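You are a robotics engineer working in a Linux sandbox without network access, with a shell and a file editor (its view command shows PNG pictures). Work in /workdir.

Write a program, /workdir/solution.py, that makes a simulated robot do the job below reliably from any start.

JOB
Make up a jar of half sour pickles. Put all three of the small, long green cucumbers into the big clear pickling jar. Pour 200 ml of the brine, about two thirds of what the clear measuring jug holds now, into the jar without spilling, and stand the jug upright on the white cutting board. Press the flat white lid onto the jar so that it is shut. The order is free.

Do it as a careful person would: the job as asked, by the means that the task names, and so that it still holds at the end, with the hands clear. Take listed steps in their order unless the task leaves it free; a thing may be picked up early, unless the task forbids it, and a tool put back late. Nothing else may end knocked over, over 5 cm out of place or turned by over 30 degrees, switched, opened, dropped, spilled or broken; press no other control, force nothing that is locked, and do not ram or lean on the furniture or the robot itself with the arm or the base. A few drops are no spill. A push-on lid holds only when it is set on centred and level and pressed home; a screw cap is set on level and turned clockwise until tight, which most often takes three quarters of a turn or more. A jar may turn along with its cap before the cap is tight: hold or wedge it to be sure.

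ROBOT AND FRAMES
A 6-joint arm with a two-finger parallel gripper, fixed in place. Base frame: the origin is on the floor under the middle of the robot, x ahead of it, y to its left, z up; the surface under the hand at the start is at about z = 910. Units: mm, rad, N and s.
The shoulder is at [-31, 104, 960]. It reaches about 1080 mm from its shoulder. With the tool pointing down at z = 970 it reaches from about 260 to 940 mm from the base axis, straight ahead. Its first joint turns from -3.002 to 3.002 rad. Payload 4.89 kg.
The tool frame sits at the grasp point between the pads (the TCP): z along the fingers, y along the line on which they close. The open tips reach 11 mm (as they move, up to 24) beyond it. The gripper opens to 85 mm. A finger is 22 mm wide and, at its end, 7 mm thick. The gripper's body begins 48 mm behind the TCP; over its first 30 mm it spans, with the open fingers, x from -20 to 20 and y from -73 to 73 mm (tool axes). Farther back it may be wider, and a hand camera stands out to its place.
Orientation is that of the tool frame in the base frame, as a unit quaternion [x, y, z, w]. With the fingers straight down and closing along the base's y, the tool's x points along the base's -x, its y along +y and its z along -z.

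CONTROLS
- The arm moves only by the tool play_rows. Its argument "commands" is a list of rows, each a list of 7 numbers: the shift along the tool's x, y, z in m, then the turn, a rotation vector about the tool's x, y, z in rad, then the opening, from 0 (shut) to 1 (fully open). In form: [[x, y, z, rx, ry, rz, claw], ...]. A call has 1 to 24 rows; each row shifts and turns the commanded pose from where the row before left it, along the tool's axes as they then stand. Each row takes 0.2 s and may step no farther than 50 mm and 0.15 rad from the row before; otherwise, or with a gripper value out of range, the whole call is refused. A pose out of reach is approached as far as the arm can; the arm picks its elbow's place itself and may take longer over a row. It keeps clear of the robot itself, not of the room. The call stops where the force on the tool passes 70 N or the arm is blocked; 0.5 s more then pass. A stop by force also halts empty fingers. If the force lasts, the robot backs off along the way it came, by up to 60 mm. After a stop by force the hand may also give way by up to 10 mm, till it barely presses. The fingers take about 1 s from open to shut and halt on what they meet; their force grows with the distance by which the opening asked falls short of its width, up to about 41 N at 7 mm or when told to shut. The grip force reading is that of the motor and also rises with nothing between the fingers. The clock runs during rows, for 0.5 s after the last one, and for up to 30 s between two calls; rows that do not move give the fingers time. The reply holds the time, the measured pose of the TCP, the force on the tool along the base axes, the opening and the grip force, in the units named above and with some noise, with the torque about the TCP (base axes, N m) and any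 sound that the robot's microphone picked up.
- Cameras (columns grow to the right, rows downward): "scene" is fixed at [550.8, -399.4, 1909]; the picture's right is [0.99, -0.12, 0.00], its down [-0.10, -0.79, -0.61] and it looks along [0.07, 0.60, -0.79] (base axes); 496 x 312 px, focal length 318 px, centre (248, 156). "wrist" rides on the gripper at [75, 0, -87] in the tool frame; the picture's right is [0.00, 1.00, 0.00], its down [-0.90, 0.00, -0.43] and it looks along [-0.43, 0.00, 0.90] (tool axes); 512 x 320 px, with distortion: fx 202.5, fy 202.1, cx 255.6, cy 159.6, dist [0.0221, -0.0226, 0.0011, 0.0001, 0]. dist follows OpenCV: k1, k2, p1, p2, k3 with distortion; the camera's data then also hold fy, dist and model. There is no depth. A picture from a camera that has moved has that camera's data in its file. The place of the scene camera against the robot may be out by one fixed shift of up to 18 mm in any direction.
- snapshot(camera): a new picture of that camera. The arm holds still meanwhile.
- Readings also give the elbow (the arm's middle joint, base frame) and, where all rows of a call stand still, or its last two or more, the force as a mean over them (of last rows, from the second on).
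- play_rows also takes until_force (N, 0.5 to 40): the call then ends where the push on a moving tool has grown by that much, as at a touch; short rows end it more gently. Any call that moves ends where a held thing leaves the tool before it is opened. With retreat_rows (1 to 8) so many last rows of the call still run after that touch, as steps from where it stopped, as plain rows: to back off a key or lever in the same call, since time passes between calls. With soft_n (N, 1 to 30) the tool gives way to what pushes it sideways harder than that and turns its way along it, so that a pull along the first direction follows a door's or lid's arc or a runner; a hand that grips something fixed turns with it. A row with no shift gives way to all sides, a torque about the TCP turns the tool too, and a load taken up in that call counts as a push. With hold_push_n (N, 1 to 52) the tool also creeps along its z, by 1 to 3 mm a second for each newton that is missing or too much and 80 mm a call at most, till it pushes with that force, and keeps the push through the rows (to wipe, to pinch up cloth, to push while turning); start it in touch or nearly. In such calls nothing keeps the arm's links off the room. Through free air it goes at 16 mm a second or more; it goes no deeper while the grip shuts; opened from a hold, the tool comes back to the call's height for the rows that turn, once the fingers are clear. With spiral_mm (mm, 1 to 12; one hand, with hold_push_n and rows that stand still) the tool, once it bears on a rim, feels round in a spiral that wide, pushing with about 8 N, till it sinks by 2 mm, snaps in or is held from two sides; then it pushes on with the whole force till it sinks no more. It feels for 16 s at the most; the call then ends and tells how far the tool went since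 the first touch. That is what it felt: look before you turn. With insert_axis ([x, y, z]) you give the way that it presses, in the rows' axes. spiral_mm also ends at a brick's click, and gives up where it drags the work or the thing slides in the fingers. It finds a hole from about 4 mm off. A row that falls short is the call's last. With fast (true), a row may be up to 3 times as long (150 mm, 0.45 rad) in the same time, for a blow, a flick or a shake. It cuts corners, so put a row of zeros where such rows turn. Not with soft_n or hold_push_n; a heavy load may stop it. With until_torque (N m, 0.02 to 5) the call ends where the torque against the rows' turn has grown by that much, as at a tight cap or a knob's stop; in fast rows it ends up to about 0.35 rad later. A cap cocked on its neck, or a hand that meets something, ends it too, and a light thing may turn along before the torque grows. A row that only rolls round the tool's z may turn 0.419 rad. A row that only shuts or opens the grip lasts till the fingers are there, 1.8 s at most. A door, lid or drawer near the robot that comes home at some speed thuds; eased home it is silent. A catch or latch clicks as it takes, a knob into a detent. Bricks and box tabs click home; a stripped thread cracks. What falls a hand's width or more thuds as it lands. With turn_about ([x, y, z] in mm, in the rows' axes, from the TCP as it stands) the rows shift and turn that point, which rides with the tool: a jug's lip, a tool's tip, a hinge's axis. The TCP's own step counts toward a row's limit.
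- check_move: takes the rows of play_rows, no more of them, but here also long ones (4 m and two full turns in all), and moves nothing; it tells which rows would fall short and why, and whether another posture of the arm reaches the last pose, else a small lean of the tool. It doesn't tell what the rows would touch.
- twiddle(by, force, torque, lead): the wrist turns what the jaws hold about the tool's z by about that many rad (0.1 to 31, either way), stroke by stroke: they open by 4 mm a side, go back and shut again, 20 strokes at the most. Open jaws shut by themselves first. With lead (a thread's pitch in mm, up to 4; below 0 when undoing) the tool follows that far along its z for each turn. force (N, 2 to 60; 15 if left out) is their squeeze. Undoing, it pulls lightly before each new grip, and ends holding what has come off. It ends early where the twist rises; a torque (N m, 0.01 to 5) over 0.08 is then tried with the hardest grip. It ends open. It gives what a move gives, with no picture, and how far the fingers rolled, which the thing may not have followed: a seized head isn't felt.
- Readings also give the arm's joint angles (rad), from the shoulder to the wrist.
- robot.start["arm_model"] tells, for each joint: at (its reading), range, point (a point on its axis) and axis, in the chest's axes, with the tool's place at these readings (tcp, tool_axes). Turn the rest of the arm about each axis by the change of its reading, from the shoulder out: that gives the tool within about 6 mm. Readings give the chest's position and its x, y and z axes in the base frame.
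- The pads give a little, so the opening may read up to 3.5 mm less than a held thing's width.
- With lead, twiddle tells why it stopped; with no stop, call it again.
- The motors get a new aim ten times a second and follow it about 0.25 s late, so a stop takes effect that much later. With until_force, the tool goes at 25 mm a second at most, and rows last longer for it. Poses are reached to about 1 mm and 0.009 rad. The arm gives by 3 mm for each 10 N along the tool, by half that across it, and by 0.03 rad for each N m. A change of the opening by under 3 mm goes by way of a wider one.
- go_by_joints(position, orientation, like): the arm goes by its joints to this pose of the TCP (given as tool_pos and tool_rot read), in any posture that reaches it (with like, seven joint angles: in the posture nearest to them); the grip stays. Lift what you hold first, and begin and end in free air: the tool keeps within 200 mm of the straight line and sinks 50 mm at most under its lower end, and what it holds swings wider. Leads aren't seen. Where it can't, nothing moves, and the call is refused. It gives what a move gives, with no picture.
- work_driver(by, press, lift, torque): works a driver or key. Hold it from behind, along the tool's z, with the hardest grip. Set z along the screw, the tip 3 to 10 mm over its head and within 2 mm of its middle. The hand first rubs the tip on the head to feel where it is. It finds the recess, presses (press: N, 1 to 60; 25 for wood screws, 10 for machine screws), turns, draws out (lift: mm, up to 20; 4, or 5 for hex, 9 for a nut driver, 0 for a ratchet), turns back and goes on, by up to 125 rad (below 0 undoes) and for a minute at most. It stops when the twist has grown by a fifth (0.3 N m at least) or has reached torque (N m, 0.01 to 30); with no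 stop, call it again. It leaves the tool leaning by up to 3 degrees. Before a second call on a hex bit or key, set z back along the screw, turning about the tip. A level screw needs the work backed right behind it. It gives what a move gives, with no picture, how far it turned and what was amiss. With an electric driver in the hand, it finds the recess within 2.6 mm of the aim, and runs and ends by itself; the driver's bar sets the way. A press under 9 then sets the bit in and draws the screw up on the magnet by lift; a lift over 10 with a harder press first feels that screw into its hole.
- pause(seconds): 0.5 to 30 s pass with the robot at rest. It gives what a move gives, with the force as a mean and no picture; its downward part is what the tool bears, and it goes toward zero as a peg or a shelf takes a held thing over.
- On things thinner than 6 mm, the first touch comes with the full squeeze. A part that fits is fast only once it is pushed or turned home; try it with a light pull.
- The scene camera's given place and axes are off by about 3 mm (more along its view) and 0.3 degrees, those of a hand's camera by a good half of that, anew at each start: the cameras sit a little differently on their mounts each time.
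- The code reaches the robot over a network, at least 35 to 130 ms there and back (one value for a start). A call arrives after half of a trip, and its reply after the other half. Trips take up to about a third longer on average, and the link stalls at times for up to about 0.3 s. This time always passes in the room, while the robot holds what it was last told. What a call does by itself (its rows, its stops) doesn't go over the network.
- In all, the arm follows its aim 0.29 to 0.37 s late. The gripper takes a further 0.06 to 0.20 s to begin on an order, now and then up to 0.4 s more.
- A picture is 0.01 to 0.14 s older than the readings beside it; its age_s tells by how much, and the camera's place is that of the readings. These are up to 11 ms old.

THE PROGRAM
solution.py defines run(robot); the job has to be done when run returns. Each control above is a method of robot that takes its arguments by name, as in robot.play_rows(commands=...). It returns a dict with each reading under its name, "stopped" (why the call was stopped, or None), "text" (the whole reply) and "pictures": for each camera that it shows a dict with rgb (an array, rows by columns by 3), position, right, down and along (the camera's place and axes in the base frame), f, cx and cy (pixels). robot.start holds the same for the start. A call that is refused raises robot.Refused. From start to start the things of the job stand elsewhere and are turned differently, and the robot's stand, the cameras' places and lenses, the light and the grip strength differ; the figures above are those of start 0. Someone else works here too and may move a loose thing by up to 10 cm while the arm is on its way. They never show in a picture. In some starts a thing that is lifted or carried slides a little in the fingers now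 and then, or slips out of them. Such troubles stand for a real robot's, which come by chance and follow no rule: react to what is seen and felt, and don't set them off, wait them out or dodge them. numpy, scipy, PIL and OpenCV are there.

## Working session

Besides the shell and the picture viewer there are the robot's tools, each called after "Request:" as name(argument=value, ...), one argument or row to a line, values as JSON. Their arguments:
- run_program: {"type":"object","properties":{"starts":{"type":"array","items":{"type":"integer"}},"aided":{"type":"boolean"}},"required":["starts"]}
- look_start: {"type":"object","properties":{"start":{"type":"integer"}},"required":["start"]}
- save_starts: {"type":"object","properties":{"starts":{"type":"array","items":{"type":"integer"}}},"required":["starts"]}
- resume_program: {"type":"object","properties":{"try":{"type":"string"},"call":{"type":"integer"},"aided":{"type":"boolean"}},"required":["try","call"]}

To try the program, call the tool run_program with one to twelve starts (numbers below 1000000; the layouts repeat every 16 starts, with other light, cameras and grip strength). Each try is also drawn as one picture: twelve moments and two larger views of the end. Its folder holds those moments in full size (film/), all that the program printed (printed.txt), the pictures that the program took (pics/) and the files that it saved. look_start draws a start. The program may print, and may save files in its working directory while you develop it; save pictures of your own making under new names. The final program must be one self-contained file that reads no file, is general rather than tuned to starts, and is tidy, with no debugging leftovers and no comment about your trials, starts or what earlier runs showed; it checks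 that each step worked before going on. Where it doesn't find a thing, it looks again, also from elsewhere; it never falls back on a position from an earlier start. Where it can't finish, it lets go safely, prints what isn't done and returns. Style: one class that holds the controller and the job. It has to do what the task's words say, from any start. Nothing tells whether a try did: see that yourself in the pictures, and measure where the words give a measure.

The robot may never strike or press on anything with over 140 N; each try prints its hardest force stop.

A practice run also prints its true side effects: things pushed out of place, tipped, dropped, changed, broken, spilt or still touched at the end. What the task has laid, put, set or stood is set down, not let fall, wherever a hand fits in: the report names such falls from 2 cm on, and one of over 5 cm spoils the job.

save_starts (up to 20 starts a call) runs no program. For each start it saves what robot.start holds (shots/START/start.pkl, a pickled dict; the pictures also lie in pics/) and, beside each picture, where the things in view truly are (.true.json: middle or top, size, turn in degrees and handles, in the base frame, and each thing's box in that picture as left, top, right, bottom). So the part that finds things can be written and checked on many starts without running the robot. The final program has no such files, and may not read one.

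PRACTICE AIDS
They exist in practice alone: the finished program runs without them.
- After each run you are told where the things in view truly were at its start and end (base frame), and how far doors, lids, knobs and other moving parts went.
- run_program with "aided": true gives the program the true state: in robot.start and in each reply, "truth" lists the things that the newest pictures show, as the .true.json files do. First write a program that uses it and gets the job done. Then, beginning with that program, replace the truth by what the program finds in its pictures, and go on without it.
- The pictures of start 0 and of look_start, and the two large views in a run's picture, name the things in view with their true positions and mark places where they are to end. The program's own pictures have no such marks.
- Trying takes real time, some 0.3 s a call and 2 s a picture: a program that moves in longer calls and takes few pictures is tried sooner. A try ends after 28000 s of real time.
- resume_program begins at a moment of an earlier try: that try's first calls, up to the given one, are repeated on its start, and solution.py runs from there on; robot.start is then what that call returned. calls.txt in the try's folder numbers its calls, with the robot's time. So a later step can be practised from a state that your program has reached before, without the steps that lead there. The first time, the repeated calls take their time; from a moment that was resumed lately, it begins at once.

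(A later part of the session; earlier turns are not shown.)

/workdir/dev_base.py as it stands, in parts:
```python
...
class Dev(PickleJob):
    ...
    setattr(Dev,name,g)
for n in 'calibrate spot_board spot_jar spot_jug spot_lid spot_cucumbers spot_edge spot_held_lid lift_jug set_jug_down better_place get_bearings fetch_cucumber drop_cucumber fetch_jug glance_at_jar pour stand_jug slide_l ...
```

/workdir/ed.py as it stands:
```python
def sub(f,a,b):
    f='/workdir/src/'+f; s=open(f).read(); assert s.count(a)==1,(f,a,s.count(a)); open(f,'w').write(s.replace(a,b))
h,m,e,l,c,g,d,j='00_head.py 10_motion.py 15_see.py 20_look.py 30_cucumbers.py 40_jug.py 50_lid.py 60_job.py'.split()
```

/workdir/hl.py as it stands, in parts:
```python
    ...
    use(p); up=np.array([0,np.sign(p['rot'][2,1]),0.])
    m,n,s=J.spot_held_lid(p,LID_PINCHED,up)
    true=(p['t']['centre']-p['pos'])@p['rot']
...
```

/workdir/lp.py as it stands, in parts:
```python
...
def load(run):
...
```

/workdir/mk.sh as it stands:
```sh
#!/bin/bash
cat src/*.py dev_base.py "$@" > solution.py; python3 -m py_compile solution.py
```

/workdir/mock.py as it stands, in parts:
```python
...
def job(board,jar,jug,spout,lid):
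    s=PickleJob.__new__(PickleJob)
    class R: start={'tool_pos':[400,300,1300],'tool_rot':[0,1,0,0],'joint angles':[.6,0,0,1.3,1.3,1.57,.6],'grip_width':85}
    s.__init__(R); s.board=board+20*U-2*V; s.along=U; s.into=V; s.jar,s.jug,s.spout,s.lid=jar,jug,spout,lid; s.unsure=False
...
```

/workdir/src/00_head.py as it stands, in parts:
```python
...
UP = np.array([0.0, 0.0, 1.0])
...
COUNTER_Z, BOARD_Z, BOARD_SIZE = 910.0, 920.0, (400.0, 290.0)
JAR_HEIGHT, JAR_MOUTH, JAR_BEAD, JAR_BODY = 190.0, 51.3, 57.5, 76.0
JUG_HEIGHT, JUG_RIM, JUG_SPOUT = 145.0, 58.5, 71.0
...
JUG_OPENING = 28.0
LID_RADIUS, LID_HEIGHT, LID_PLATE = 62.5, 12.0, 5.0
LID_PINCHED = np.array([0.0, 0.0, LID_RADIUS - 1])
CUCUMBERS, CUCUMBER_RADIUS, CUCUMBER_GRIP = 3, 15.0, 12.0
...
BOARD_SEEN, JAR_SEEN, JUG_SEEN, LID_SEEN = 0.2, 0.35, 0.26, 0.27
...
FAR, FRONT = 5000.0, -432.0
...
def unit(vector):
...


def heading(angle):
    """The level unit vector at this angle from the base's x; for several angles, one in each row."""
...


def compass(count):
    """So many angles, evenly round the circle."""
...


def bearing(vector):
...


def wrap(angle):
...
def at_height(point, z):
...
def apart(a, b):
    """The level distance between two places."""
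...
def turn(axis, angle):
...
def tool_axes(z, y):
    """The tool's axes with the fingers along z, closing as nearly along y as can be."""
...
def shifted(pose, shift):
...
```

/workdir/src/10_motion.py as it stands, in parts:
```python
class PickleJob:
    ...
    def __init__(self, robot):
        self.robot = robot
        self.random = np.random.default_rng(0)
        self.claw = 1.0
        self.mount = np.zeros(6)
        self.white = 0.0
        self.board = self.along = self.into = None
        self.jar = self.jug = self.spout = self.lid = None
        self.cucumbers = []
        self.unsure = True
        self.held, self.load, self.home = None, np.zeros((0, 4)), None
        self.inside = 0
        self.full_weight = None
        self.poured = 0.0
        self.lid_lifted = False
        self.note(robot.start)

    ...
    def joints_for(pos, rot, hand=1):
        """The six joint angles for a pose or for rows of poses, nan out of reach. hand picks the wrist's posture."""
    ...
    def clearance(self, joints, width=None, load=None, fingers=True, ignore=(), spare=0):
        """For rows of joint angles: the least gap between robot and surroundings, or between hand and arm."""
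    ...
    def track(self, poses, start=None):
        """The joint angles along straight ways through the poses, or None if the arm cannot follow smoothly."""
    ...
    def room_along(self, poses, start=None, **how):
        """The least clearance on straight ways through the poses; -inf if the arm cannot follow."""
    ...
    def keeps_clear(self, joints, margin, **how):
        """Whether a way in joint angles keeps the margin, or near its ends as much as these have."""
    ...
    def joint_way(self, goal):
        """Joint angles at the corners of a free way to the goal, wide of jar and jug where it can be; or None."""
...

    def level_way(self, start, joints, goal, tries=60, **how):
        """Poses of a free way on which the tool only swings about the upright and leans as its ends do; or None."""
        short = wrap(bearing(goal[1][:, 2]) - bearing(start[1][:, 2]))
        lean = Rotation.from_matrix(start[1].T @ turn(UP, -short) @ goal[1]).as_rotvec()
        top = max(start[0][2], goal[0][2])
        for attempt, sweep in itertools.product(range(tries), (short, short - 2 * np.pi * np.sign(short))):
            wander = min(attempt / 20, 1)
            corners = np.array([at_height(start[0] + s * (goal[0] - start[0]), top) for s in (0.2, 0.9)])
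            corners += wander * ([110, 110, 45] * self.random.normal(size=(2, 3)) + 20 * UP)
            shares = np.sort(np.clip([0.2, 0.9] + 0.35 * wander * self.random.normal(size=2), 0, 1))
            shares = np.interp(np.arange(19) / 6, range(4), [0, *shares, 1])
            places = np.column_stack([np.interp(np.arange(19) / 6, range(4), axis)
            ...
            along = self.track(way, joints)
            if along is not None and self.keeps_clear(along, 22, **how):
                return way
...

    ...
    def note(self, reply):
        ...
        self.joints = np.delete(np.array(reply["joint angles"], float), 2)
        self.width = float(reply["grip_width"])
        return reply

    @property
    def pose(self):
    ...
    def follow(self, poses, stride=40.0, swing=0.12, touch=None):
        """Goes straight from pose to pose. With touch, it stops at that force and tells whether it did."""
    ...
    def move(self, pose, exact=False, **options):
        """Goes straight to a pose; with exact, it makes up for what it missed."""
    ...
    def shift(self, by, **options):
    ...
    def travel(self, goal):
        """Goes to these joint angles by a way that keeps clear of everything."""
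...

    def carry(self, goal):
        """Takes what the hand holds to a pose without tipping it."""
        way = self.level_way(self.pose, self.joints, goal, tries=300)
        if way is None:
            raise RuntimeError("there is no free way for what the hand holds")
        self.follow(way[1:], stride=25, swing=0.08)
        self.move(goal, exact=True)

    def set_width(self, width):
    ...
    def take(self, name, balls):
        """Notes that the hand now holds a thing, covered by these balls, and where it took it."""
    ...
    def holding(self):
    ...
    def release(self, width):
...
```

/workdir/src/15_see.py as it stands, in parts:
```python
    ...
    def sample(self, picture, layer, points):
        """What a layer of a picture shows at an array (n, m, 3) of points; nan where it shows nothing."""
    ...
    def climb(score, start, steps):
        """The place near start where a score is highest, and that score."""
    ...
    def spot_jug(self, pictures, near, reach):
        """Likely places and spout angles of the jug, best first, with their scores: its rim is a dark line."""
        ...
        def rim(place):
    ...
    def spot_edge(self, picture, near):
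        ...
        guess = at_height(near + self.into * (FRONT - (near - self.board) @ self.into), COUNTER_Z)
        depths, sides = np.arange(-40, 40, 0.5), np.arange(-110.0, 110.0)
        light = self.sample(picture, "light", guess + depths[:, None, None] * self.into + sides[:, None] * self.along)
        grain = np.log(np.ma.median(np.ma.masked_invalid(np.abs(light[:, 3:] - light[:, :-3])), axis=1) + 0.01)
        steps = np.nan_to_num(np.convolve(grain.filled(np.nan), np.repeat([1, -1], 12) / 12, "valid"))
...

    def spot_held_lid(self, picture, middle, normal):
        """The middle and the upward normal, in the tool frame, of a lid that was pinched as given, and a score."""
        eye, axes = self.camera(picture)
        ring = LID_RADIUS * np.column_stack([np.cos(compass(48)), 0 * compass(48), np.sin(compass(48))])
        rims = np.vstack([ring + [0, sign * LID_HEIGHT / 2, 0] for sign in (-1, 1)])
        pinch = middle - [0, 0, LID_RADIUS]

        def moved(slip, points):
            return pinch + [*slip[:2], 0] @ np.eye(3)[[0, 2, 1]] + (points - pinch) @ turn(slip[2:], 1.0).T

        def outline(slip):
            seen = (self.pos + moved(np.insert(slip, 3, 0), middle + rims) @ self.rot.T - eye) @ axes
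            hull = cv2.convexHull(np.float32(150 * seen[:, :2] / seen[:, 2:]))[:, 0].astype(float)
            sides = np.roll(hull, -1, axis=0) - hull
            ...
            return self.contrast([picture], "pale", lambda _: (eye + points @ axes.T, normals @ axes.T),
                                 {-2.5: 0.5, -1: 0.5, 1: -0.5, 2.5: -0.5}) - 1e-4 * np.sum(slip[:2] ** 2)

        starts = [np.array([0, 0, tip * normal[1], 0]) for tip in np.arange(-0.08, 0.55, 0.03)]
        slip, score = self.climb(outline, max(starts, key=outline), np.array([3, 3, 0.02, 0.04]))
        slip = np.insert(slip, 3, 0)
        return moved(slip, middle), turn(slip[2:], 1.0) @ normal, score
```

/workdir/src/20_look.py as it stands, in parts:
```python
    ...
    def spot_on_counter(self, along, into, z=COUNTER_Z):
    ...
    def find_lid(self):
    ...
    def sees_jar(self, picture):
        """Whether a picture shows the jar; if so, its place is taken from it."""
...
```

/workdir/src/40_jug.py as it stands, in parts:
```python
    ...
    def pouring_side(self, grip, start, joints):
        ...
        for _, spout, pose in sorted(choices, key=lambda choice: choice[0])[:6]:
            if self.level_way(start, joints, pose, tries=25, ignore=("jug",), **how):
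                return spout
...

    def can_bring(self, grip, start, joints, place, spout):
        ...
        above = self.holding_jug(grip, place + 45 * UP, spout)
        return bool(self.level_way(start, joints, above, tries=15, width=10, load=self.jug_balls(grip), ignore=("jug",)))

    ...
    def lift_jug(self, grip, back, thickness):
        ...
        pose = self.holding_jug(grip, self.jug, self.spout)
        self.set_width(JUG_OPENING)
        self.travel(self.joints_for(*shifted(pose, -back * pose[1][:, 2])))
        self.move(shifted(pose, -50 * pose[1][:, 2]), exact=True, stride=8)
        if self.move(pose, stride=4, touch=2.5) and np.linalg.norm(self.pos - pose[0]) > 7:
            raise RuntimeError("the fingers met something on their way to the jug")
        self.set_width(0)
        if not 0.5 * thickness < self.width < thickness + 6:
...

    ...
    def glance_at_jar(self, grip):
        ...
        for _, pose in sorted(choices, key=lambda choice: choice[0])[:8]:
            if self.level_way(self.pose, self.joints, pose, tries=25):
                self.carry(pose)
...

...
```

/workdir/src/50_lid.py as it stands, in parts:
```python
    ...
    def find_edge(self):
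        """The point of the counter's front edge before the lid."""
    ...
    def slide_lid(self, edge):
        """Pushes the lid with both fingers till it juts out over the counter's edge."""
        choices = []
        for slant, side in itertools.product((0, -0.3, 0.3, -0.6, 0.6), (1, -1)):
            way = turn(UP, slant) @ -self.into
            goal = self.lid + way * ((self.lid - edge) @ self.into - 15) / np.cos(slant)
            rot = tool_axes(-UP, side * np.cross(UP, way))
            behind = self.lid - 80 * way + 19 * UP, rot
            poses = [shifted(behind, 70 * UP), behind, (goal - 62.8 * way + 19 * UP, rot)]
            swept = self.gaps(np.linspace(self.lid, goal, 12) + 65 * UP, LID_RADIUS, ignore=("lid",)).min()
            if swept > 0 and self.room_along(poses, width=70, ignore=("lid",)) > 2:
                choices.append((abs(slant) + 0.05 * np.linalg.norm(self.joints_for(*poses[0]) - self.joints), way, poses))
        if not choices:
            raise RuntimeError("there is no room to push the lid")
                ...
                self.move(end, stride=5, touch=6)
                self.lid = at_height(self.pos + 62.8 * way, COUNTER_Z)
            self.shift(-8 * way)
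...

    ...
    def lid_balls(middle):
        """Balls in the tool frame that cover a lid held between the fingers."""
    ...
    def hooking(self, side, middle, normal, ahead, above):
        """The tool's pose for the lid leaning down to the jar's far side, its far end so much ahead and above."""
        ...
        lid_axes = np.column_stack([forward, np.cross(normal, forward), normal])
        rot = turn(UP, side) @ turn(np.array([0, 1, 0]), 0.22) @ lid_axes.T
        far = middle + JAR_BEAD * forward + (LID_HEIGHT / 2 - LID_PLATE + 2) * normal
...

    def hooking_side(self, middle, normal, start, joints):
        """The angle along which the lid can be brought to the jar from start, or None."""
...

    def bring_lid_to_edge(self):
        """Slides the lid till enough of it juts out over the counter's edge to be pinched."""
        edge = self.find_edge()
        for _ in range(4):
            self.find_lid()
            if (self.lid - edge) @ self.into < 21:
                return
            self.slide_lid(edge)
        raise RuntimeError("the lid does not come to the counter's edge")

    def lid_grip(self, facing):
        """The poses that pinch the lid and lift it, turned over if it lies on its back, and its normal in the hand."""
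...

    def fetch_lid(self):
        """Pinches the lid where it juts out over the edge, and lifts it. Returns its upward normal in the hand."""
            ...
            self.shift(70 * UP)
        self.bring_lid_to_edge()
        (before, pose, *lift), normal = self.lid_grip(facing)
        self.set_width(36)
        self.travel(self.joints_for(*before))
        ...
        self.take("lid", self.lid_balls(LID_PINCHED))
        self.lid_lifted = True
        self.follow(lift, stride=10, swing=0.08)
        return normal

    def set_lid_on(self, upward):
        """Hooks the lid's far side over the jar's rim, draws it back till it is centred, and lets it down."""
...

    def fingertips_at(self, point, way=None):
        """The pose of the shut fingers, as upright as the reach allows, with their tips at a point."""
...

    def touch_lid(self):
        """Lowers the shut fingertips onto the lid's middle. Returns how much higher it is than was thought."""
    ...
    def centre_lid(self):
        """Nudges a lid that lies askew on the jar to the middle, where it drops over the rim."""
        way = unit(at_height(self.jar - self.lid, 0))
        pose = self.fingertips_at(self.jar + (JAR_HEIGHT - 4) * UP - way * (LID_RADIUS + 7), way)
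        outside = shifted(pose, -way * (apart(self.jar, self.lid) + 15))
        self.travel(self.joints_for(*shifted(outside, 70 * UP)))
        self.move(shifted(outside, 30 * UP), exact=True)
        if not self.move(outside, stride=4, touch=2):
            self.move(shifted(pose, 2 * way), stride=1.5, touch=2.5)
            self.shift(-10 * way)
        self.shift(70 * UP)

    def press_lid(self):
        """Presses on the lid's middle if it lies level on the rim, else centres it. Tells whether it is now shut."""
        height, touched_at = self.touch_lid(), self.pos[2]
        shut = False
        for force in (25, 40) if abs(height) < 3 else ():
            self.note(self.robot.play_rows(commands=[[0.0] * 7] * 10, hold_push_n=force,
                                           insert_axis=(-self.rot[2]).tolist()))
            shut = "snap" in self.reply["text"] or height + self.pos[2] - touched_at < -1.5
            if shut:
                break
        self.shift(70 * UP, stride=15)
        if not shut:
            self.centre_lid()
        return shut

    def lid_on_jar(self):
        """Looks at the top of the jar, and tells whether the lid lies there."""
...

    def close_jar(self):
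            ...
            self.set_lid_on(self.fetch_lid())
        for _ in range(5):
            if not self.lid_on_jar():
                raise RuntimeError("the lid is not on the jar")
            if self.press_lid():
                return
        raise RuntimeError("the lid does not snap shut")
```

View /workdir/v/s.png

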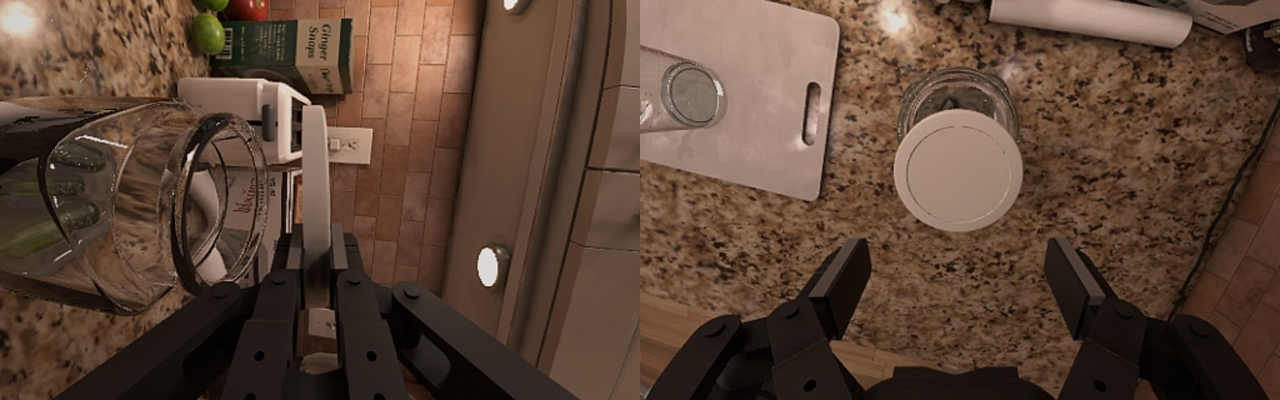

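```bash
cd /workdir && python3 - <<'EOF'
from ed import *
sub(m,"        self.lid_lifted = False\n","        self.lid_lifted = self.snapped = False\n")
sub(m,"""        self.width = float(reply["grip_width"])
""","""        self.width = float(reply["grip_width"])
        self.snapped = self.snapped or "heard: snap" in reply["text"]
""")
sub(e,"- 1e-4 * np.sum(slip[:2] ** 2)","- 2e-3 * np.sum(slip[:2] ** 2)")
# edge with the lid blanked
sub(e,"""        depths, sides = np.arange(-40, 40, 0.5), np.arange(-110.0, 110.0)
        light = self.sample(picture, "light", guess + depths[:, None, None] * self.into + sides[:, None] * self.along)
""","""        depths, sides = np.arange(-40, 40, 0.5), np.arange(-150.0, 150.0)
        points = guess + depths[:, None, None] * self.into + sides[:, None] * self.along
        light = self.sample(picture, "light", points)
        light[np.linalg.norm(points - self.lid, axis=-1) < LID_RADIUS + 15] = np.nan
""")
# planner
sub(m,"""    def level_way(self, start, joints, goal, tries=60, **how):""","""    def level_way(self, start, joints, goal, tries, hand=1, **how):""")
sub(m,"""        top = max(start[0][2], goal[0][2])
""","""        top, end, random = max(start[0][2], goal[0][2]), self.joints_for(*goal, hand), np.random.default_rng(0)
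""")
sub(m,"* self.random.normal(size=(2, 3))","* random.normal(size=(2, 3))")
sub(m,"* self.random.normal(size=2)","* random.normal(size=2)")
sub(m,"if along is not None and self.keeps_clear(along, 22, **how):","if along is not None and np.abs(along[-1] - end).max() < 0.1 and self.keeps_clear(along, 22, **how):")
sub(m,'''    def carry(self, goal):
        """Takes what the hand holds to a pose without tipping it."""
        way = self.level_way(self.pose, self.joints, goal, tries=300)
        if way is None:
            raise RuntimeError("there is no free way for what the hand holds")
        self.follow(way[1:], stride=25, swing=0.08)
''','''    def carry(self, goal, hand=1):
        """Takes what the hand holds to a pose, if it can without tipping it; the jug is never tipped."""
        way = self.level_way(self.pose, self.joints, goal, 300, hand)
        if way is not None:
            self.follow(way[1:], stride=25, swing=0.08)
        elif self.held == "jug":
            raise RuntimeError("there is no free way for the jug")
        else:
            self.travel(self.joints_for(*goal, hand))
''')
s=open('src/50_lid.py').read()
a=s.index('    def hooking_side('); b=s.index('    def bring_lid_to_edge(')
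s=s[:a]+'''    def hooking_side(self, middle, normal):
        """The angle along which to bring the lid onto the jar and the wrist's posture for it, by a level way if any."""
        choices = []
        for side in sorted(compass(30), key=lambda side: abs(wrap(side - bearing(self.jar) + 0.1))):
            poses = [self.hooking(side, middle, normal, *step) for step in ((-70, 130), (25, 25), (25, 0), (-80, 0))]
            for hand in (1, -1):
                along = self.track(poses, self.joints_for(*poses[0], hand))
                if along is None or np.abs(np.sin(along[:, 4])).min() < 0.3:
                    continue
                if self.clearance(along, ignore=("jar",)).min() > 20:
                    if self.level_way(self.pose, self.joints, poses[0], 25, hand):
                        return side, hand
                    choices.append((side, hand))
        if not choices:
            raise RuntimeError("there is no way to the jar with the lid")
        return choices[0]

'''+s[b:]
a=s.index('    def lid_grip('); b=s.index('    def fetch_lid(')
s=s[:a]+'''    def lid_grip(self):
        """The poses, from beyond the counter's edge, that pinch the lid and lift it."""
        for slant, up in itertools.product((0.35, 0.2, 0.0, -0.2, -0.35, 0.5), (1, -1)):
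            way = turn(UP, slant) @ self.into
            rot = tool_axes(way, up * UP)
            place = self.lid + LID_HEIGHT / 2 * UP - rot @ LID_PINCHED
            poses = [(place + shift, rot) for shift in (-60 * way, 0, 12 * UP, 110 * UP + 50 * self.into)]
            if self.room_along(poses, width=36, fingers=False, ignore=("lid",)) > 3:
                return poses
        raise RuntimeError("there is no room to take the lid")

'''+s[b:]
a=s.index('    def set_lid_on('); b=s.index('    def fingertips_at(')
s=s[:a]+'''    def hook_lid(self, side, middle, normal):
        """Lowers the lid's far side beyond the jar's rim and draws it back. Tells whether it caught on the rim."""
        for ahead in (12, 19, 26):
            self.move(self.hooking(side, middle, normal, ahead, 18), exact=True, stride=10)
            if self.move(self.hooking(side, middle, normal, ahead, -16), stride=2, touch=2):
                self.shift(1.5 * UP)
                if self.shift((ahead + 10) * (HOOK_LEAN * UP - heading(side)), stride=1, touch=2):
                    return True
            self.shift(20 * UP)
        return False

    def set_lid_on(self, upward):
        """Brings the lid to the jar, hooks it over the rim and lets it down."""
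        middle, normal = LID_PINCHED, upward
        for _ in range(4):
            (side, hand), aimed_at = self.hooking_side(middle, normal), self.jar
            self.carry(self.hooking(side, middle, normal, -70, 130), hand)
            picture = self.picture()
            middle, normal = self.spot_held_lid(picture, upward)
            if not self.sees_jar(picture):
                raise RuntimeError("the jar is not plainly seen")
            if apart(self.jar, aimed_at) < 15:
                break
        self.move(self.hooking(side, middle, normal, 12, 40), exact=True, stride=15, swing=0.06)
        if not self.hook_lid(side, *self.spot_held_lid(self.picture(), upward)) or not self.holding():
            self.shift(50 * UP)
            raise RuntimeError("the lid did not catch on the jar's rim")
        self.release(18)
        self.lid = self.jar + (JAR_HEIGHT + LID_PLATE - LID_HEIGHT) * UP
        self.shift(-42 * heading(side), stride=3)
        self.shift(-38 * heading(side) + 10 * UP)
        self.shift(110 * UP)

'''+s[b:]
a=s.index('    def press_lid('); b=s.index('    def lid_on_jar(')
s=s[:a]+'''    def press_lid(self):
        """Presses on the lid's middle, unless it lies too high to be level. Tells whether it is now shut."""
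        height, touching = self.touch_lid(), self.pose
        for force in (25, 40):
            if abs(height) < 3 and not self.snapped:
                self.note(self.robot.play_rows(commands=[[0.0] * 7] * 10, hold_push_n=force,
                                               insert_axis=(-self.rot[2]).tolist()))
                self.follow([shifted(touching, 25 * UP)], stride=8)
                self.move(shifted(touching, 3 * UP), stride=8)
        self.shift(70 * UP, stride=15)
        return self.snapped or (-3.5 < height < -1.4 and apart(self.lid, self.jar) < LID_PLAY)

'''+s[b:]
open('src/50_lid.py','w').write(s)
sub(d,"""        (before, pose, *lift), normal = self.lid_grip(facing)
""","""        before, pose, *lift = self.lid_grip()
""")
sub(d,"""        self.lid_lifted = True
        self.follow(lift, stride=10, swing=0.08)
        return normal
""","""        self.lid_lifted, self.snapped = True, False
        self.follow(lift, stride=10, swing=0.08)
        return facing * pose[1][2]
""")
sub(d,"turn(np.array([0, 1, 0]), 0.22)","turn(np.array([0, 1, 0]), HOOK_LEAN)")
sub(d,"(JAR_HEIGHT - 4) * UP","(JAR_HEIGHT - 14) * UP")
sub(d,"""        for _ in range(5):
            if not self.lid_on_jar():
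                raise RuntimeError("the lid is not on the jar")
            if self.press_lid():
                return
""","""        for nudges in range(5):
            if not self.lid_on_jar():
                raise RuntimeError("the lid is not on the jar")
            if (apart(self.lid, self.jar) < LID_PLAY or nudges > 1) and self.press_lid():
                return
            self.centre_lid()
""")
sub(d,"""        way = unit(at_height(self.jar - self.lid, 0))
""","""        way = heading(bearing(self.jar - self.lid))
        self.set_width(0)
""")
sub(h,"LID_PINCHED = np.array([0.0, 0.0, LID_RADIUS - 1])","LID_PINCHED, LID_PLAY, HOOK_LEAN = np.array([0.0, 0.0, LID_RADIUS - 0.5]), 8.0, 0.22")
sub(e,'''    def spot_held_lid(self, picture, middle, normal):
        """The middle and the upward normal, in the tool frame, of a lid that was pinched as given, and a score."""
''','''    def spot_held_lid(self, picture, normal):
        """The middle and the upward normal, in the tool frame, of a lid that was pinched with this normal."""
''')
sub(e,"""        pinch = middle - [0, 0, LID_RADIUS]

        def moved(slip, points):
            return pinch + [*slip[:2], 0] @ np.eye(3)[[0, 2, 1]] + (points - pinch) @ turn(slip[2:], 1.0).T

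        def outline(slip):
            seen = (self.pos + moved(np.insert(slip, 3, 0), middle + rims) @ self.rot.T - eye) @ axes
""","""
        def slipped(slip):
            tipped = turn(np.array([slip[2], 0, slip[3]]), 1.0)
            return np.array([slip[0], 0, slip[1]]) + tipped @ LID_PINCHED, tipped

        def outline(slip):
            middle, tipped = slipped(slip)
            seen = (self.pos + (middle + rims @ tipped.T) @ self.rot.T - eye) @ axes
""")
sub(e,"""        slip, score = self.climb(outline, max(starts, key=outline), np.array([3, 3, 0.02, 0.04]))
        slip = np.insert(slip, 3, 0)
        return moved(slip, middle), turn(slip[2:], 1.0) @ normal, score
""","""        middle, tipped = slipped(self.climb(outline, max(starts, key=outline), np.array([3, 3, 0.02, 0.04]))[0])
        return middle, tipped @ normal
""")
sub(e,"for tip in np.arange(-0.08, 0.55, 0.03)]","for tip in np.arange(-0.5, 0.55, 0.03)]")
sub(e,"tip * normal[1], 0]","tip, 0]")
for a,b in (("tries=25, ignore","25, ignore"),("above, tries=15, width","above, 15, width"),("pose, tries=25)","pose, 25)")): sub(g,a,b)
sub(g,"""        self.set_width(JUG_OPENING)
        self.travel(self.joints_for(*shifted(pose, -back * pose[1][:, 2])))
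        self.move(shifted(pose, -50 * pose[1][:, 2]), exact=True, stride=8)
        if self.move(pose, stride=4, touch=2.5) and np.linalg.norm(self.pos - pose[0]) > 7:
            raise RuntimeError("the fingers met something on their way to the jug")
""","""        before, near = shifted(pose, -back * pose[1][:, 2]), shifted(pose, -45 * pose[1][:, 2])
        above = at_height(before[0], self.jug[2] + JUG_HEIGHT + 90), pose[1]
        self.set_width(JUG_OPENING)
        self.travel(self.joints_for(*(above if self.room_along([above, before]) > 10 else before)))
        score, place, _ = self.spot_jug([self.picture()], self.jug, 130)[0]
        if score > JUG_SEEN and apart(place, self.jug) > 12:
            raise RuntimeError("the jug is no longer where it was")
        if not self.follow([before, near], stride=5, touch=3):
            self.move(near, exact=True)
            self.move(pose, stride=4, touch=2.5)
        if np.linalg.norm(self.pos - pose[0]) > 7:
            raise RuntimeError("the fingers met something on their way to the jug")
""")
EOF
sed -i 's/m,n,s=J.spot_held_lid(p,LID_PINCHED,up)/m,n=J.spot_held_lid(p,up); s=0/' hl.py; python3 hl.py | awk '{print}' | cut -c1-100 | tail -12
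cat > t9.py <<'EOF'
from mock import *
rng=np.random.default_rng(1)
for k,d in D.items():
    t=d['t0']; s=job(t['board'],t['jar'],t['jug'],t['spout'],t['lid']); t0=time.time()
    s.jug=s.spot_on_counter(-10,-20,BOARD_Z); s.spout=-1
    s.lid=s.spot_on_counter(540,FRONT+15)
    out=[]
    poses=s.lid_grip(); al=s.track(poses); s.pos,s.rot=poses[-1]; s.joints=al[-1]; s.width=12; s.take('lid',s.lid_balls(LID_PINCHED))
    for facing in (1,-1):
        n=facing*poses[0][1][2]
        side,hand=s.hooking_side(LID_PINCHED,n); p=s.hooking(side,LID_PINCHED,n,-70,130)
        lv=s.level_way(s.pose,s.joints,p,25,hand) is not None
        out.append((round(side,2),hand,lv,lv or s.joint_way(s.joints_for(*p,hand)) is not None))
    print(k,round(wrap(bearing(poses[0][1][:,2])-np.pi/4),2),poses[0][1][2,1],out,round(time.time()-t0,1),flush=True)
EOF
python3 t9.py
```

```text
028_start47:29 true [ 1.4 -1.9 61.2] tilt 14 est [-0.1 -3.3 61.2] tilt 15.7 0
028_start47:30 true [ 1.5 -1.9 61.4] tilt 12 est [ 1.1 -2.1 62. ] tilt 12.5 0
028_start48:29 true [ 0.3 -1.6 61.2] tilt 15 est [ 0.1 -2.7 60.7] tilt 15.2 0
028_start48:30 true [-0.1 -1.6 62.2] tilt 12 est [ 0.4 -2.5 65.4] tilt 12.2 0
028_start49:30 true [ 0.9 -1.  62. ] tilt 14 est [-2.  -2.  61.4] tilt 14.4 0
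028_start49:31 true [ 0.5 -1.6 61.8] tilt 13 est [ 0.7 -1.6 61. ] tilt 12.8 0
028_start50:29 true [-0.2 -2.7 62.8] tilt 15 est [-1.3 -3.3 61.9] tilt 15.6 0
028_start50:30 true [-0.5 -2.1 63.5] tilt 14 est [-0.9 -3.4 60.7] tilt 14.7 0
028_start51:29 true [ 1.6 -1.7 63.2] tilt 14 est [-0.5 -3.3 60.9] tilt 16.0 0
028_start51:30 true [ 1.8 -1.2 63.9] tilt 12 est [-0.4 -1.3 62.1] tilt 11.5 0
028_start52:32 true [ 0.9 -2.5 66.1] tilt 15 est [ 1.4 -1.4 64.8] tilt 14.0 0
028_start52:33 true [ 1.6 -2.1 66.4] tilt 13 est [ 1.1 -2.2 63.4] tilt 12.7 0Traceback (most recent call last):
  File "/workdir/t9.py", line 4, in <module>
    t=d['t0']; s=job(t['board'],t['jar'],t['jug'],t['spout'],t['lid']); t0=time.time()
                 ~~~^^^^^^^^^^^^^^^^^^^^^^^^^^^^^^^^^^^^^^^^^^^^^^^^^^
  File "/workdir/mock.py", line 7, in job
    s.__init__(R); s.board=board+20*U-2*V; s.along=U; s.into=V; s.jar,s.jug,s.spout,s.lid=jar,jug,spout,lid; s.unsure=False
    ~~~~~~~~~~^^^
  File "<string>", line 131, in __init__
  File "<string>", line 293, in note
KeyError: 'text'
```

```bash
cd /workdir && sed -i "s/'grip_width':85}/'grip_width':85,'text':''}/" mock.py && python3 - <<'EOF'
from ed import *
sub(m,'''"heard: snap" in reply["text"]''','''"snap" in reply["text"].partition("heard:")[2]''')
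EOF
python3 t9.py
```

```text
16 0.35 1.0 [(np.float64(0.42), 1, True, True), (np.float64(0.0), 1, True, True)] 3.1
17 0.35 1.0 [(np.float64(1.05), 1, True, True), (np.float64(0.63), 1, True, True)] 3.6
18 0.35 1.0 [(np.float64(0.84), 1, True, True), (np.float64(0.63), 1, True, True)] 4.0
19 0.35 1.0 [(np.float64(0.63), 1, True, True), (np.float64(0.42), -1, True, True)] 2.0
20 0.35 1.0 [(np.float64(0.84), 1, True, True), (np.float64(0.63), 1, True, True)] 2.7
21 0.35 1.0 [(np.float64(0.63), 1, True, True), (np.float64(0.42), -1, True, True)] 1.3
22 0.35 1.0 [(np.float64(1.47), 1, True, True), (np.float64(0.0), 1, True, True)] 3.6
23 0.35 1.0 [(np.float64(1.05), 1, True, True), (np.float64(0.63), 1, True, True)] 4.5
24 0.35 1.0 [(np.float64(0.42), 1, True, True), (np.float64(0.42), -1, True, True)] 1.0
25 0.35 1.0 [(np.float64(0.84), 1, True, True), (np.float64(0.63), 1, True, True)] 2.8
26 0.35 1.0 [(np.float64(0.84), 1, True, True), (np.float64(0.21), -1, True, True)] 3.2
27 0.35 1.0 [(np.float64(0.42), 1, False, True), (np.float64(0.42), 1, False, True)] 6.4
28 0.35 1.0 [(np.float64(1.68), 1, True, True), (np.float64(0.63), 1, True, True)] 3.3
29 0.35 1.0 [(np.float64(0.84), 1, True, True), (np.float64(0.63), 1, True, True)] 2.5
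30 0.35 1.0 [(np.float64(0.42), 1, True, True), (np.float64(0.42), -1, True, True)] 0.9
31 0.35 1.0 [(np.float64(0.84), 1, True, True), (np.float64(0.63), 1, True, True)] 3.1
```

```bash
cd /workdir && python3 - <<'EOF'
from ed import *
sub(d,"""            poses = [(place + shift, rot) for shift in (-60 * way, 0, 12 * UP, 110 * UP + 50 * self.into)]
""","""            poses = [(place + shift, rot) for shift in (-60 * way, 0, 12 * UP, 60 * UP + 30 * self.into)]
            poses.append((place + 150 * UP + 80 * self.into, turn(np.cross(UP, way), HOOK_LEAN) @ rot))
""")
EOF
sed -i 's/out.append((round(side,2),/out.append((round(float(side),2),/' t9.py; python3 t9.py
```

```text
16 0.35 1.0 [(0.21, 1, True, True), (0.0, 1, True, True)] 1.2
17 0.35 1.0 [(0.42, 1, True, True), (0.63, 1, True, True)] 0.7
18 0.35 1.0 [(0.21, 1, True, True), (0.0, 1, True, True)] 1.5
19 0.35 1.0 [(0.42, 1, True, True), (0.63, 1, True, True)] 1.1
20 0.35 1.0 [(0.42, 1, True, True), (0.63, 1, True, True)] 1.1
21 0.35 1.0 [(0.42, 1, True, True), (0.63, 1, True, True)] 0.6
22 0.35 1.0 [(0.21, 1, True, True), (0.0, 1, True, True)] 0.5
23 0.35 1.0 [(0.42, 1, True, True), (0.63, 1, True, True)] 1.2
24 0.35 1.0 [(0.42, 1, True, True), (0.63, 1, True, True)] 1.1
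25 0.35 1.0 [(0.42, 1, True, True), (0.63, 1, True, True)] 1.1
26 0.35 1.0 [(0.21, 1, True, True), (0.0, 1, True, True)] 1.2
27 0.35 1.0 [(0.42, 1, True, True), (0.63, 1, True, True)] 0.7
28 0.35 1.0 [(0.42, 1, True, True), (0.63, 1, True, True)] 1.4
29 0.35 1.0 [(0.42, 1, True, True), (0.63, 1, True, True)] 1.1
30 0.35 1.0 [(0.42, 1, True, True), (0.63, 1, True, True)] 1.2
31 0.35 1.0 [(0.42, 1, True, True), (0.63, 1, True, True)] 1.3
```

```bash
cd /workdir && cat > mkres.py <<'EOF'
"""mkres.py RUN 'python statements' -> e_res.py with the state of that run"""
import sys,pickle,re,numpy as np
run=sys.argv[1]; P=pickle.load(open(f'runs/{run}/pics.pkl','rb')); L=open(f'runs/{run}/log.txt').read()
b=eval(re.findall(r'spot_board (\[.*\])',L)[1])
open('e_res.py','w').write(f'''
def run(robot):
    s=Dev(robot); s.mount=np.array({P[-1][4].tolist()}); s.board=np.array({b[0]}); a={b[1]}
    s.along=heading(a)*np.sign(np.cross(UP,heading(a))@s.board); s.into=np.cross(UP,s.along); s.unsure=False; s.white=-0.1
    s.claw=round(s.width/85,2)
    try:
        {sys.argv[2]}
    finally: pickle.dump(getattr(s,'pics',[]),open('pics.pkl','wb'))
''')
EOF
python3 mkres.py 028_start48 "s.jar=np.array([789.6,313.8,910]); s.jug=np.array([460.,574,920]); s.spout=-0.97; s.lid=s.jar+183*UP; s.lid_lifted=True; print(s.attempt(s.close_jar,2))"; ./mk.sh e_res.py; grep -n -E " 5(2[5-9]|3[0-2])\.[0-9] s" runs/028_start48/calls.txt
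```

```text
247:247 528.4 s play_rows
248:248 529.4 s play_rows
249:249 530.8 s play_rows
250:250 532.6 s play_rows
```

Request:
resume_program(
  try="028_start48",
  call=249,
  aided=true,
)

```text
start 48: the program ran to its end; ended at 641 s after 64 calls; force stops 0; side effects: none; picture: runs/029_start48/film.png
truly, at the start (base frame, mm): pickling cucumber middle [475.0, 602.0, 935.0], turned -129.0 degrees; pickling jar middle [791.0, 315.0, 1005.0], turned 65.0 degrees; pickling cucumber middle [410.0, 728.0, 934.0], turned 11.0 degrees; pickling cucumber middle [526.0, 477.0, 934.0], turned 40.0 degrees; measuring jug middle [929.0, 50.0, 982.0], turned 109.0 degrees; cutting board top [466.0, 593.0, 920.0], turned -45.0 degrees
truly, at the end (base frame, mm): 
truly, parts that move: toaster lever slides from 0 (shut) to 48 (open) mm: -0 at the start, -0 to -0 on the way, -0 at the end; box flap turns from 0 (shut) to 150 (open) degrees: -0 at the start, -0 to -0 on the way, -0 at the end; bowl cupboard drawer slides from 0 (shut) to 475 (open) mm: 0 at the start, 0 to 0 on the way, 0 at the end; blender speed dial turns from 0 (shut) to 120 (open) degrees: 0 at the start, 0 to 0 on the way, 0 at the end; cancel button slides from 0 (shut) to 2 (open) mm: -0 at the start, -0 to -0 on the way, -0 at the end; browning dial turns from 0 (shut) to 250 (open) degrees: 0 at the start, 0 to 0 on the way, 0 at the end
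y65t0jug[453,587,992]y123t0lid[771,279,1100]y-52t13
 546.6 spot_lid [[0.34, [772.3, 282.1, 1093.0]], [0.1, [795.6, 308.9, 1093.0]], [0.08, [763.9, 258.0, 1093.0]]] 
    * 566.0 [753.2, 250.1, 1108.9] [-1.7, -0.9, 0.7] [0.01, 0.0, 0.0] 0.0 26.8 ['stopped in row 17: the force on the tool changed by as much as was ask']
 568.2 centre_lid  
 pic 2 jar[791,315,1005]y65t0jug[453,587,992]y123t0lid[736,168,916]y-38t180
 576.6 spot_lid [[0.12, [750.1, 256.7, 1093.0]], [0.1, [802.6, 321.4, 1093.0]], [0.09, [781.4, 261.9, 1093.0]]] 
 pic 3 jar[791,315,1005]y65t0jug[453,587,992]y123t0lid[736,168,916]y-38t180
 579.7 spot_lid [[0.1, [680.4, 358.2, 1093.0]], [0.08, [801.3, 186.3, 1093.0]], [0.05, [717.6, 428.1, 1093.0]]] 
Trouble at 580 s: the lid is not on the jar
    582.1 weigh -0.0 ((1.5,), [0.05, -0.02, 0.03], 85.2, 0.0, 0)
 582.1 let_go  
 pic 4 jar[791,315,1005]y65t0jug[453,587,992]y123t0lid[736,168,916]y-38t180
 584.9 spot_lid [[0.12, [801.6, 322.1, 1093.0]], [0.09, [755.1, 258.4, 1093.0]], [0.09, [780.9, 261.6, 1093.0]]] 
 pic 5 jar[791,315,1005]y65t0jug[453,587,992]y123t0lid[736,168,916]y-38t180
 587.9 spot_lid [[0.1, [679.2, 358.2, 1093.0]], [0.08, [780.6, 222.3, 1093.0]], [0.07, [801.3, 185.9, 1093.0]]] 
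 pic 6 jar[791,315,1005]y65t0jug[453,587,992]y123t0lid[736,168,916]y-38t180
 591.4 spot_jar [[0.85, [791.8, 313.2, 910.0]], [0.13, [781.4, 188.4, 910.0]], [0.07, [773.5, 464.1, 910.0]]] 
    pic 7 jar[791,315,1005]y65t0jug[453,587,992]y123t0lid[736,168,916]y-38t180
    596.6 spot_lid [[0.42, [736.5, 168.7, 910.0]], [0.09, [733.6, 186.0, 910.0]], [0.04, [621.4, 256.5, 910.0]]] 
    pic 8 jar[791,315,1005]y65t0jug[453,587,992]y123t0lid[736,168,916]y-38t180
    600.6 spot_lid [[0.47, [734.9, 168.0, 910.0]], [0.47, [734.9, 168.0, 910.0]], [0.06, [723.6, 145.3, 910.0]]] 
       pic 9 jar[791,315,1005]y65t0jug[453,587,992]y123t0lid[736,168,916]y-38t180
       611.9 spot_lid [[0.44, [736.6, 169.0, 910.0]], [0.07, [704.7, 163.3, 910.0]], [0.02, [734.6, 133.8, 910.0]]] 
       * 620.5 [734.9, 167.6, 936.9] [-0.5, 0.0, 0.9] [-0.02, 0.0, 0.02] 0.0 25.7 ['stopped in row 21: the force on the tool changed by as much as was ask']
    620.5 touch_lid -9.1 
    pic 10 
    625.1 spot_edge [[507.1, -61.4, 910.0], 1.0] 
    pic 11 
    632.8 spot_lid [[0.49, [736.3, 168.0, 910.0]], [0.07, [722.3, 145.9, 910.0]], [0.03, [767.6, 153.1, 910.0]]] 
Trouble at 633 s: there is no room to push the lid
    635.2 weigh 0.05 ((1.5,), [0.0, -0.02, 0.0], 84.7, 0.0, 0)
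 641.0 let_go  
False
```

```bash
cd /workdir && ls runs/029_start48/film; sed -n 255,272p runs/029_start48/calls.txt; head -5 runs/029_start48/printed.txt | cut -c1-200; python3 - <<'EOF'
import pickle
P=pickle.load(open('/workdir/runs/029_start48/pics.pkl','rb'))
print([t for t in P[0][5] if 'lid' in t['name']])
EOF
```

```text
00_0s.png
01_25s.png
02_49s.png
03_84s.png
04_109s.png
05_136s.png
06_174s.png
07_223s.png
08_309s.png
09_421s.png
10_521s.png
11_641s.png
255 545.4 s play_rows
256 546.6 s pause
257 546.8 s snapshot
258 549.1 s play_rows
259 550.3 s pause
260 554.2 s play_rows
261 555.2 s play_rows
262 557.6 s play_rows
263 562.0 s play_rows
264 566.0 s play_rows
265 567.0 s play_rows
266 568.2 s play_rows
267 570.4 s play_rows
268 571.6 s pause
269 575.4 s play_rows
270 576.6 s pause
271 576.7 s snapshot
272 578.5 s play_rows
 pic 0 jar[791,315,1005]y65t0jug[453,587,992]y123t0lid[771,279,1100]y-52t13
 543.9 spot_lid [[0.35, [771.9, 282.3, 1093.0]], [0.11, [784.4, 313.1, 1093.0]], [0.08, [764.7, 258.0, 1093.0]]] 
 pic 1 jar[791,315,1005]y65t0jug[453,587,992]y123t0lid[771,279,1100]y-52t13
 546.6 spot_lid [[0.34, [772.3, 282.1, 1093.0]], [0.1, [795.6, 308.9, 1093.0]], [0.08, [763.9, 258.0, 1093.0]]] 
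    * 566.0 [753.2, 250.1, 1108.9] [-1.7, -0.9, 0.7] [0.01, 0.0, 0.0] 0.0 26.8 ['stopped in row 17: the force on the tool changed by as much as was ask']
[{'name': 'jar lid', 'centre': [771.0, 279.0, 1100.0], 'size': [125.0, 125.0, 12.0], 'yaw': -52.0, 'tilt': 13, 'foot_top_z': [1076.0, 1124.0]}]
```

View /workdir/runs/029_start48/film.png

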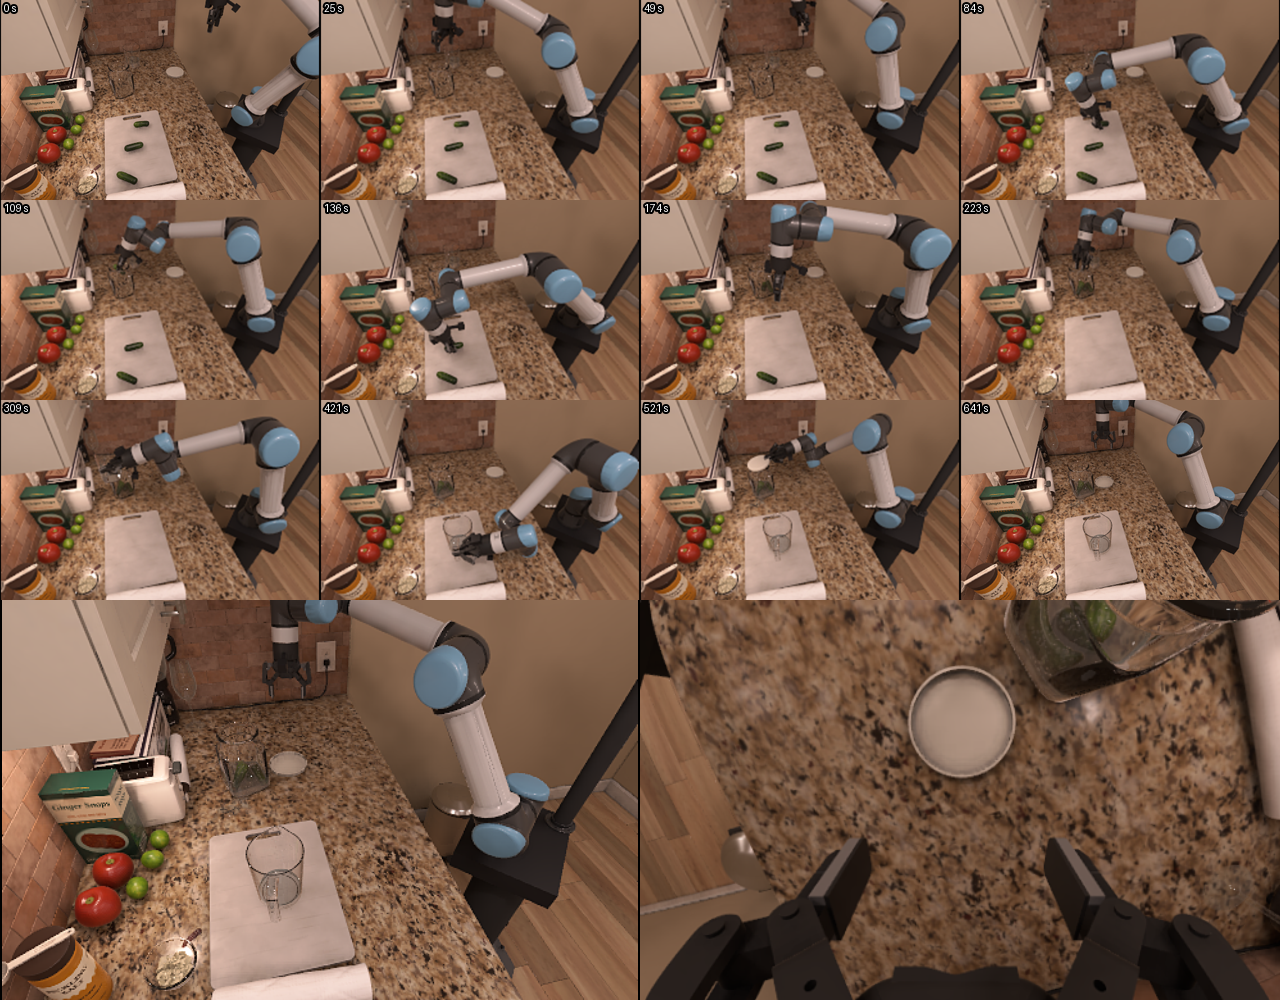

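```bash
cd /workdir && python3 - <<'EOF'
from ed import *
sub(d,"""        outside = shifted(pose, -way * (apart(self.jar, self.lid) + 15))
        self.travel(self.joints_for(*shifted(outside, 70 * UP)))
        self.move(shifted(outside, 30 * UP), exact=True)
""","""        outside = shifted(pose, -(way + 0.4 * UP) * min(apart(self.jar, self.lid) + 15, 70))
        self.travel(self.joints_for(*shifted(outside, 90 * UP)))
        self.move(shifted(outside, 50 * UP), exact=True)
""")
sub(d,"""            self.shift(-10 * way)
        self.shift(70 * UP)
""","""            self.shift(-10 * way)
        self.shift(90 * UP, stride=15)
""")
sub(d,'''    def lid_grip(self):
        """The poses, from beyond the counter's edge, that pinch the lid and lift it."""''','''    def lid_grip(self, lid):
        """The poses, from beyond the counter's edge, that pinch the lid at this place and lift it; or None."""''')
sub(d,"place = self.lid + LID_HEIGHT / 2 * UP - rot","place = at_height(lid, COUNTER_Z + LID_HEIGHT / 2) - rot")
sub(d,"""                return poses
        raise RuntimeError("there is no room to take the lid")
""","""                return poses
        return None
""")
sub(d,"""        self.bring_lid_to_edge()
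        before, pose, *lift = self.lid_grip()
""","""        before, pose, *lift = self.bring_lid_to_edge()
""")
sub(d,'''        """Slides the lid till enough of it juts out over the counter's edge to be pinched."""
        edge = self.find_edge()
        for _ in range(4):
            self.find_lid()
            if (self.lid - edge) @ self.into < 21:
                return
            self.slide_lid(edge)
''','''        """Slides the lid till enough of it juts out over the counter's edge. Returns the poses that take it there."""
        for _ in range(5):
            edge = self.find_edge()
            self.find_lid()
            if (self.lid - edge) @ self.into < 21 and (poses := self.lid_grip(self.lid)):
                return poses
            self.slide_lid(edge)
''')
sub(d,'''        """Pushes the lid with both fingers till it juts out over the counter's edge."""
        choices = []
        for slant, side in itertools.product((0, -0.3, 0.3, -0.6, 0.6), (1, -1)):
            way = turn(UP, slant) @ -self.into
            goal = self.lid + way * ((self.lid - edge) @ self.into - 15) / np.cos(slant)
''','''        """Pushes the lid with both fingers to where it can be taken at the counter's edge, or else nearer to there."""
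        choices = []
        for slant, side in itertools.product(compass(20), (1, -1)):
            way = turn(UP, slant) @ -self.into
            length = ((self.lid - edge) @ self.into - 15) / max(np.cos(slant), 1e-3)
            goal, cost = self.lid + length * way, abs(slant)
            if not (0 < length < 600 and self.lid_grip(goal)):
                goal = self.lid + 80 * way
                cost = 2 + apart(goal, self.spot_on_counter(540, FRONT + 100)) / 100
''')
sub(d,"""            if swept > 0 and self.room_along(poses, width=70, ignore=("lid",)) > 2:
                choices.append((abs(slant) + 0.05 * np.linalg.norm(self.joints_for(*poses[0]) - self.joints), way, poses))
""","""            if swept > -12 and (goal - edge) @ self.into > 14 and self.room_along(poses, width=70, ignore=("lid",)) > 2:
                choices.append((cost + 0.05 * np.linalg.norm(self.joints_for(*poses[0]) - self.joints), way, poses))
""")
sub(d,"np.linspace(self.lid, goal, 12) + 65 * UP, LID_RADIUS,","np.linspace(self.lid, goal, 12)[1:] + 65 * UP, LID_RADIUS,")
sub(d,"self.lid = at_height(self.pos + 62.8 * way, COUNTER_Z)","self.lid = at_height(self.pos + 62.8 * way, self.lid[2])")
EOF
sed -i 's/s.lid_grip()/s.lid_grip(s.lid)/' t9.py; sed -i 's/slide_lid fetch_lid/slide_lid hook_lid fetch_lid/' dev_base.py; ./mk.sh e_res.py
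```

```text
(no output)
```

Request:
resume_program(
  try="028_start48",
  call=249,
  aided=true,
)

```text
start 48: the program ran to its end; ended at 606 s after 37 calls; force stops 0; side effects: none; picture: runs/030_start48/film.png
truly, at the start (base frame, mm): pickling cucumber middle [475.0, 602.0, 935.0], turned -129.0 degrees; pickling jar middle [791.0, 315.0, 1005.0], turned 65.0 degrees; pickling cucumber middle [410.0, 728.0, 934.0], turned 11.0 degrees; pickling cucumber middle [526.0, 477.0, 934.0], turned 40.0 degrees; measuring jug middle [929.0, 50.0, 982.0], turned 109.0 degrees; cutting board top [466.0, 593.0, 920.0], turned -45.0 degrees
truly, at the end (base frame, mm): pickling jar middle [791.0, 315.0, 1005.0], turned 65.0 degrees; measuring jug middle [453.0, 587.0, 992.0], turned 123.0 degrees; jar lid middle [791.0, 315.0, 1097.0], turned -55.0 degrees; cancel button middle [865.0, 489.0, 987.0], slid to -0.0 (shut 0.0, open 2.0); browning dial middle [861.0, 486.0, 948.0], turned to 0.0 degrees (shut 0.0, open 250.0); toaster lever middle [910.0, 541.0, 1020.0], slid to -0.0 (shut 0.0, open 48.0); toaster middle [937.0, 572.0, 990.0], turned -41.0 degrees; nearly spent towel roll middle [1033.0, 366.0, 932.0], turned -37.0 degrees; seed catalog middle [1108.0, 478.0, 1062.0], turned -48.0 degrees; garden flyer middle [1113.0, 477.0, 1065.0]; market flyer middle [1122.0, 462.0, 1066.0]; box flap middle [891.0, 700.0, 1146.0], turned to -0.0 degrees (shut 0.0, open 150.0); lime middle [813.0, 626.0, 933.0], turned -35.0 degrees; toaster plug middle [1037.0, 639.0, 1117.0], turned -45.0 degrees; vacuum sealer carton middle [1145.0, 418.0, 984.0], turned -45.0 degrees; ginger snap box middle [892.0, 700.0, 1027.0], turned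 -140.0 degrees
truly, parts that move: toaster lever slides from 0 (shut) to 48 (open) mm: -0 at the start, -0 to -0 on the way, -0 at the end; cancel button slides from 0 (shut) to 2 (open) mm: -0 at the start, -0 to -0 on the way, -0 at the end; browning dial turns from 0 (shut) to 250 (open) degrees: 0 at the start, 0 to 0 on the way, 0 at the end; box flap turns from 0 (shut) to 150 (open) degrees: -0 at the start, -0 to -0 on the way, -0 at the end
 pic 0 jar[791,315,1005]y65t0jug[453,587,992]y123t0lid[771,279,1100]y-52t13
 544.1 spot_lid [[0.36, [772.1, 282.1, 1093.0]], [0.1, [784.3, 313.2, 1093.0]], [0.08, [764.3, 258.0, 1093.0]]] 
 pic 1 jar[791,315,1005]y65t0jug[453,587,992]y123t0lid[771,279,1100]y-52t13
 546.9 spot_lid [[0.35, [772.1, 282.2, 1093.0]], [0.1, [795.5, 309.4, 1093.0]], [0.08, [763.6, 257.5, 1093.0]]] 
    * 569.5 [755.1, 250.0, 1107.2] [-1.0, -1.3, -0.6] [0.0, -0.01, 0.02] 0.0 27.7 ['stopped in row 18: the force on the tool changed by as much as was ask']
 572.5 centre_lid  
 pic 2 jar[791,315,1005]y65t0jug[453,587,992]y123t0lid[791,315,1099]y-55t0
 581.0 spot_lid [[0.47, [790.8, 314.6, 1093.0]], [0.06, [779.2, 289.9, 1093.0]], [0.06, [823.9, 298.6, 1093.0]]] 
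       pic 3 jar[791,315,1005]y65t0jug[453,587,992]y123t0lid[791,315,1099]y-55t0
       590.7 spot_lid [[0.44, [791.0, 316.1, 1093.0]], [0.09, [779.9, 292.5, 1093.0]], [0.06, [760.6, 333.5, 1093.0]]] 
       * 598.5 [786.2, 312.3, 1130.1] [-0.6, 0.0, 1.2] [0.01, -0.01, 0.0] 0.0 26.1 ['stopped in row 18: the force on the tool changed by as much as was ask']
    598.5 touch_lid -0.61 
    * 601.3 [786.1, 312.1, 1128.2] [2.2, 0.8, 24.4] [-0.03, 0.09, 0.0] 0.0 25.9 ['heard: snap']
 605.7 press_lid True [787.5, 311.4, 1204.4]
True
```

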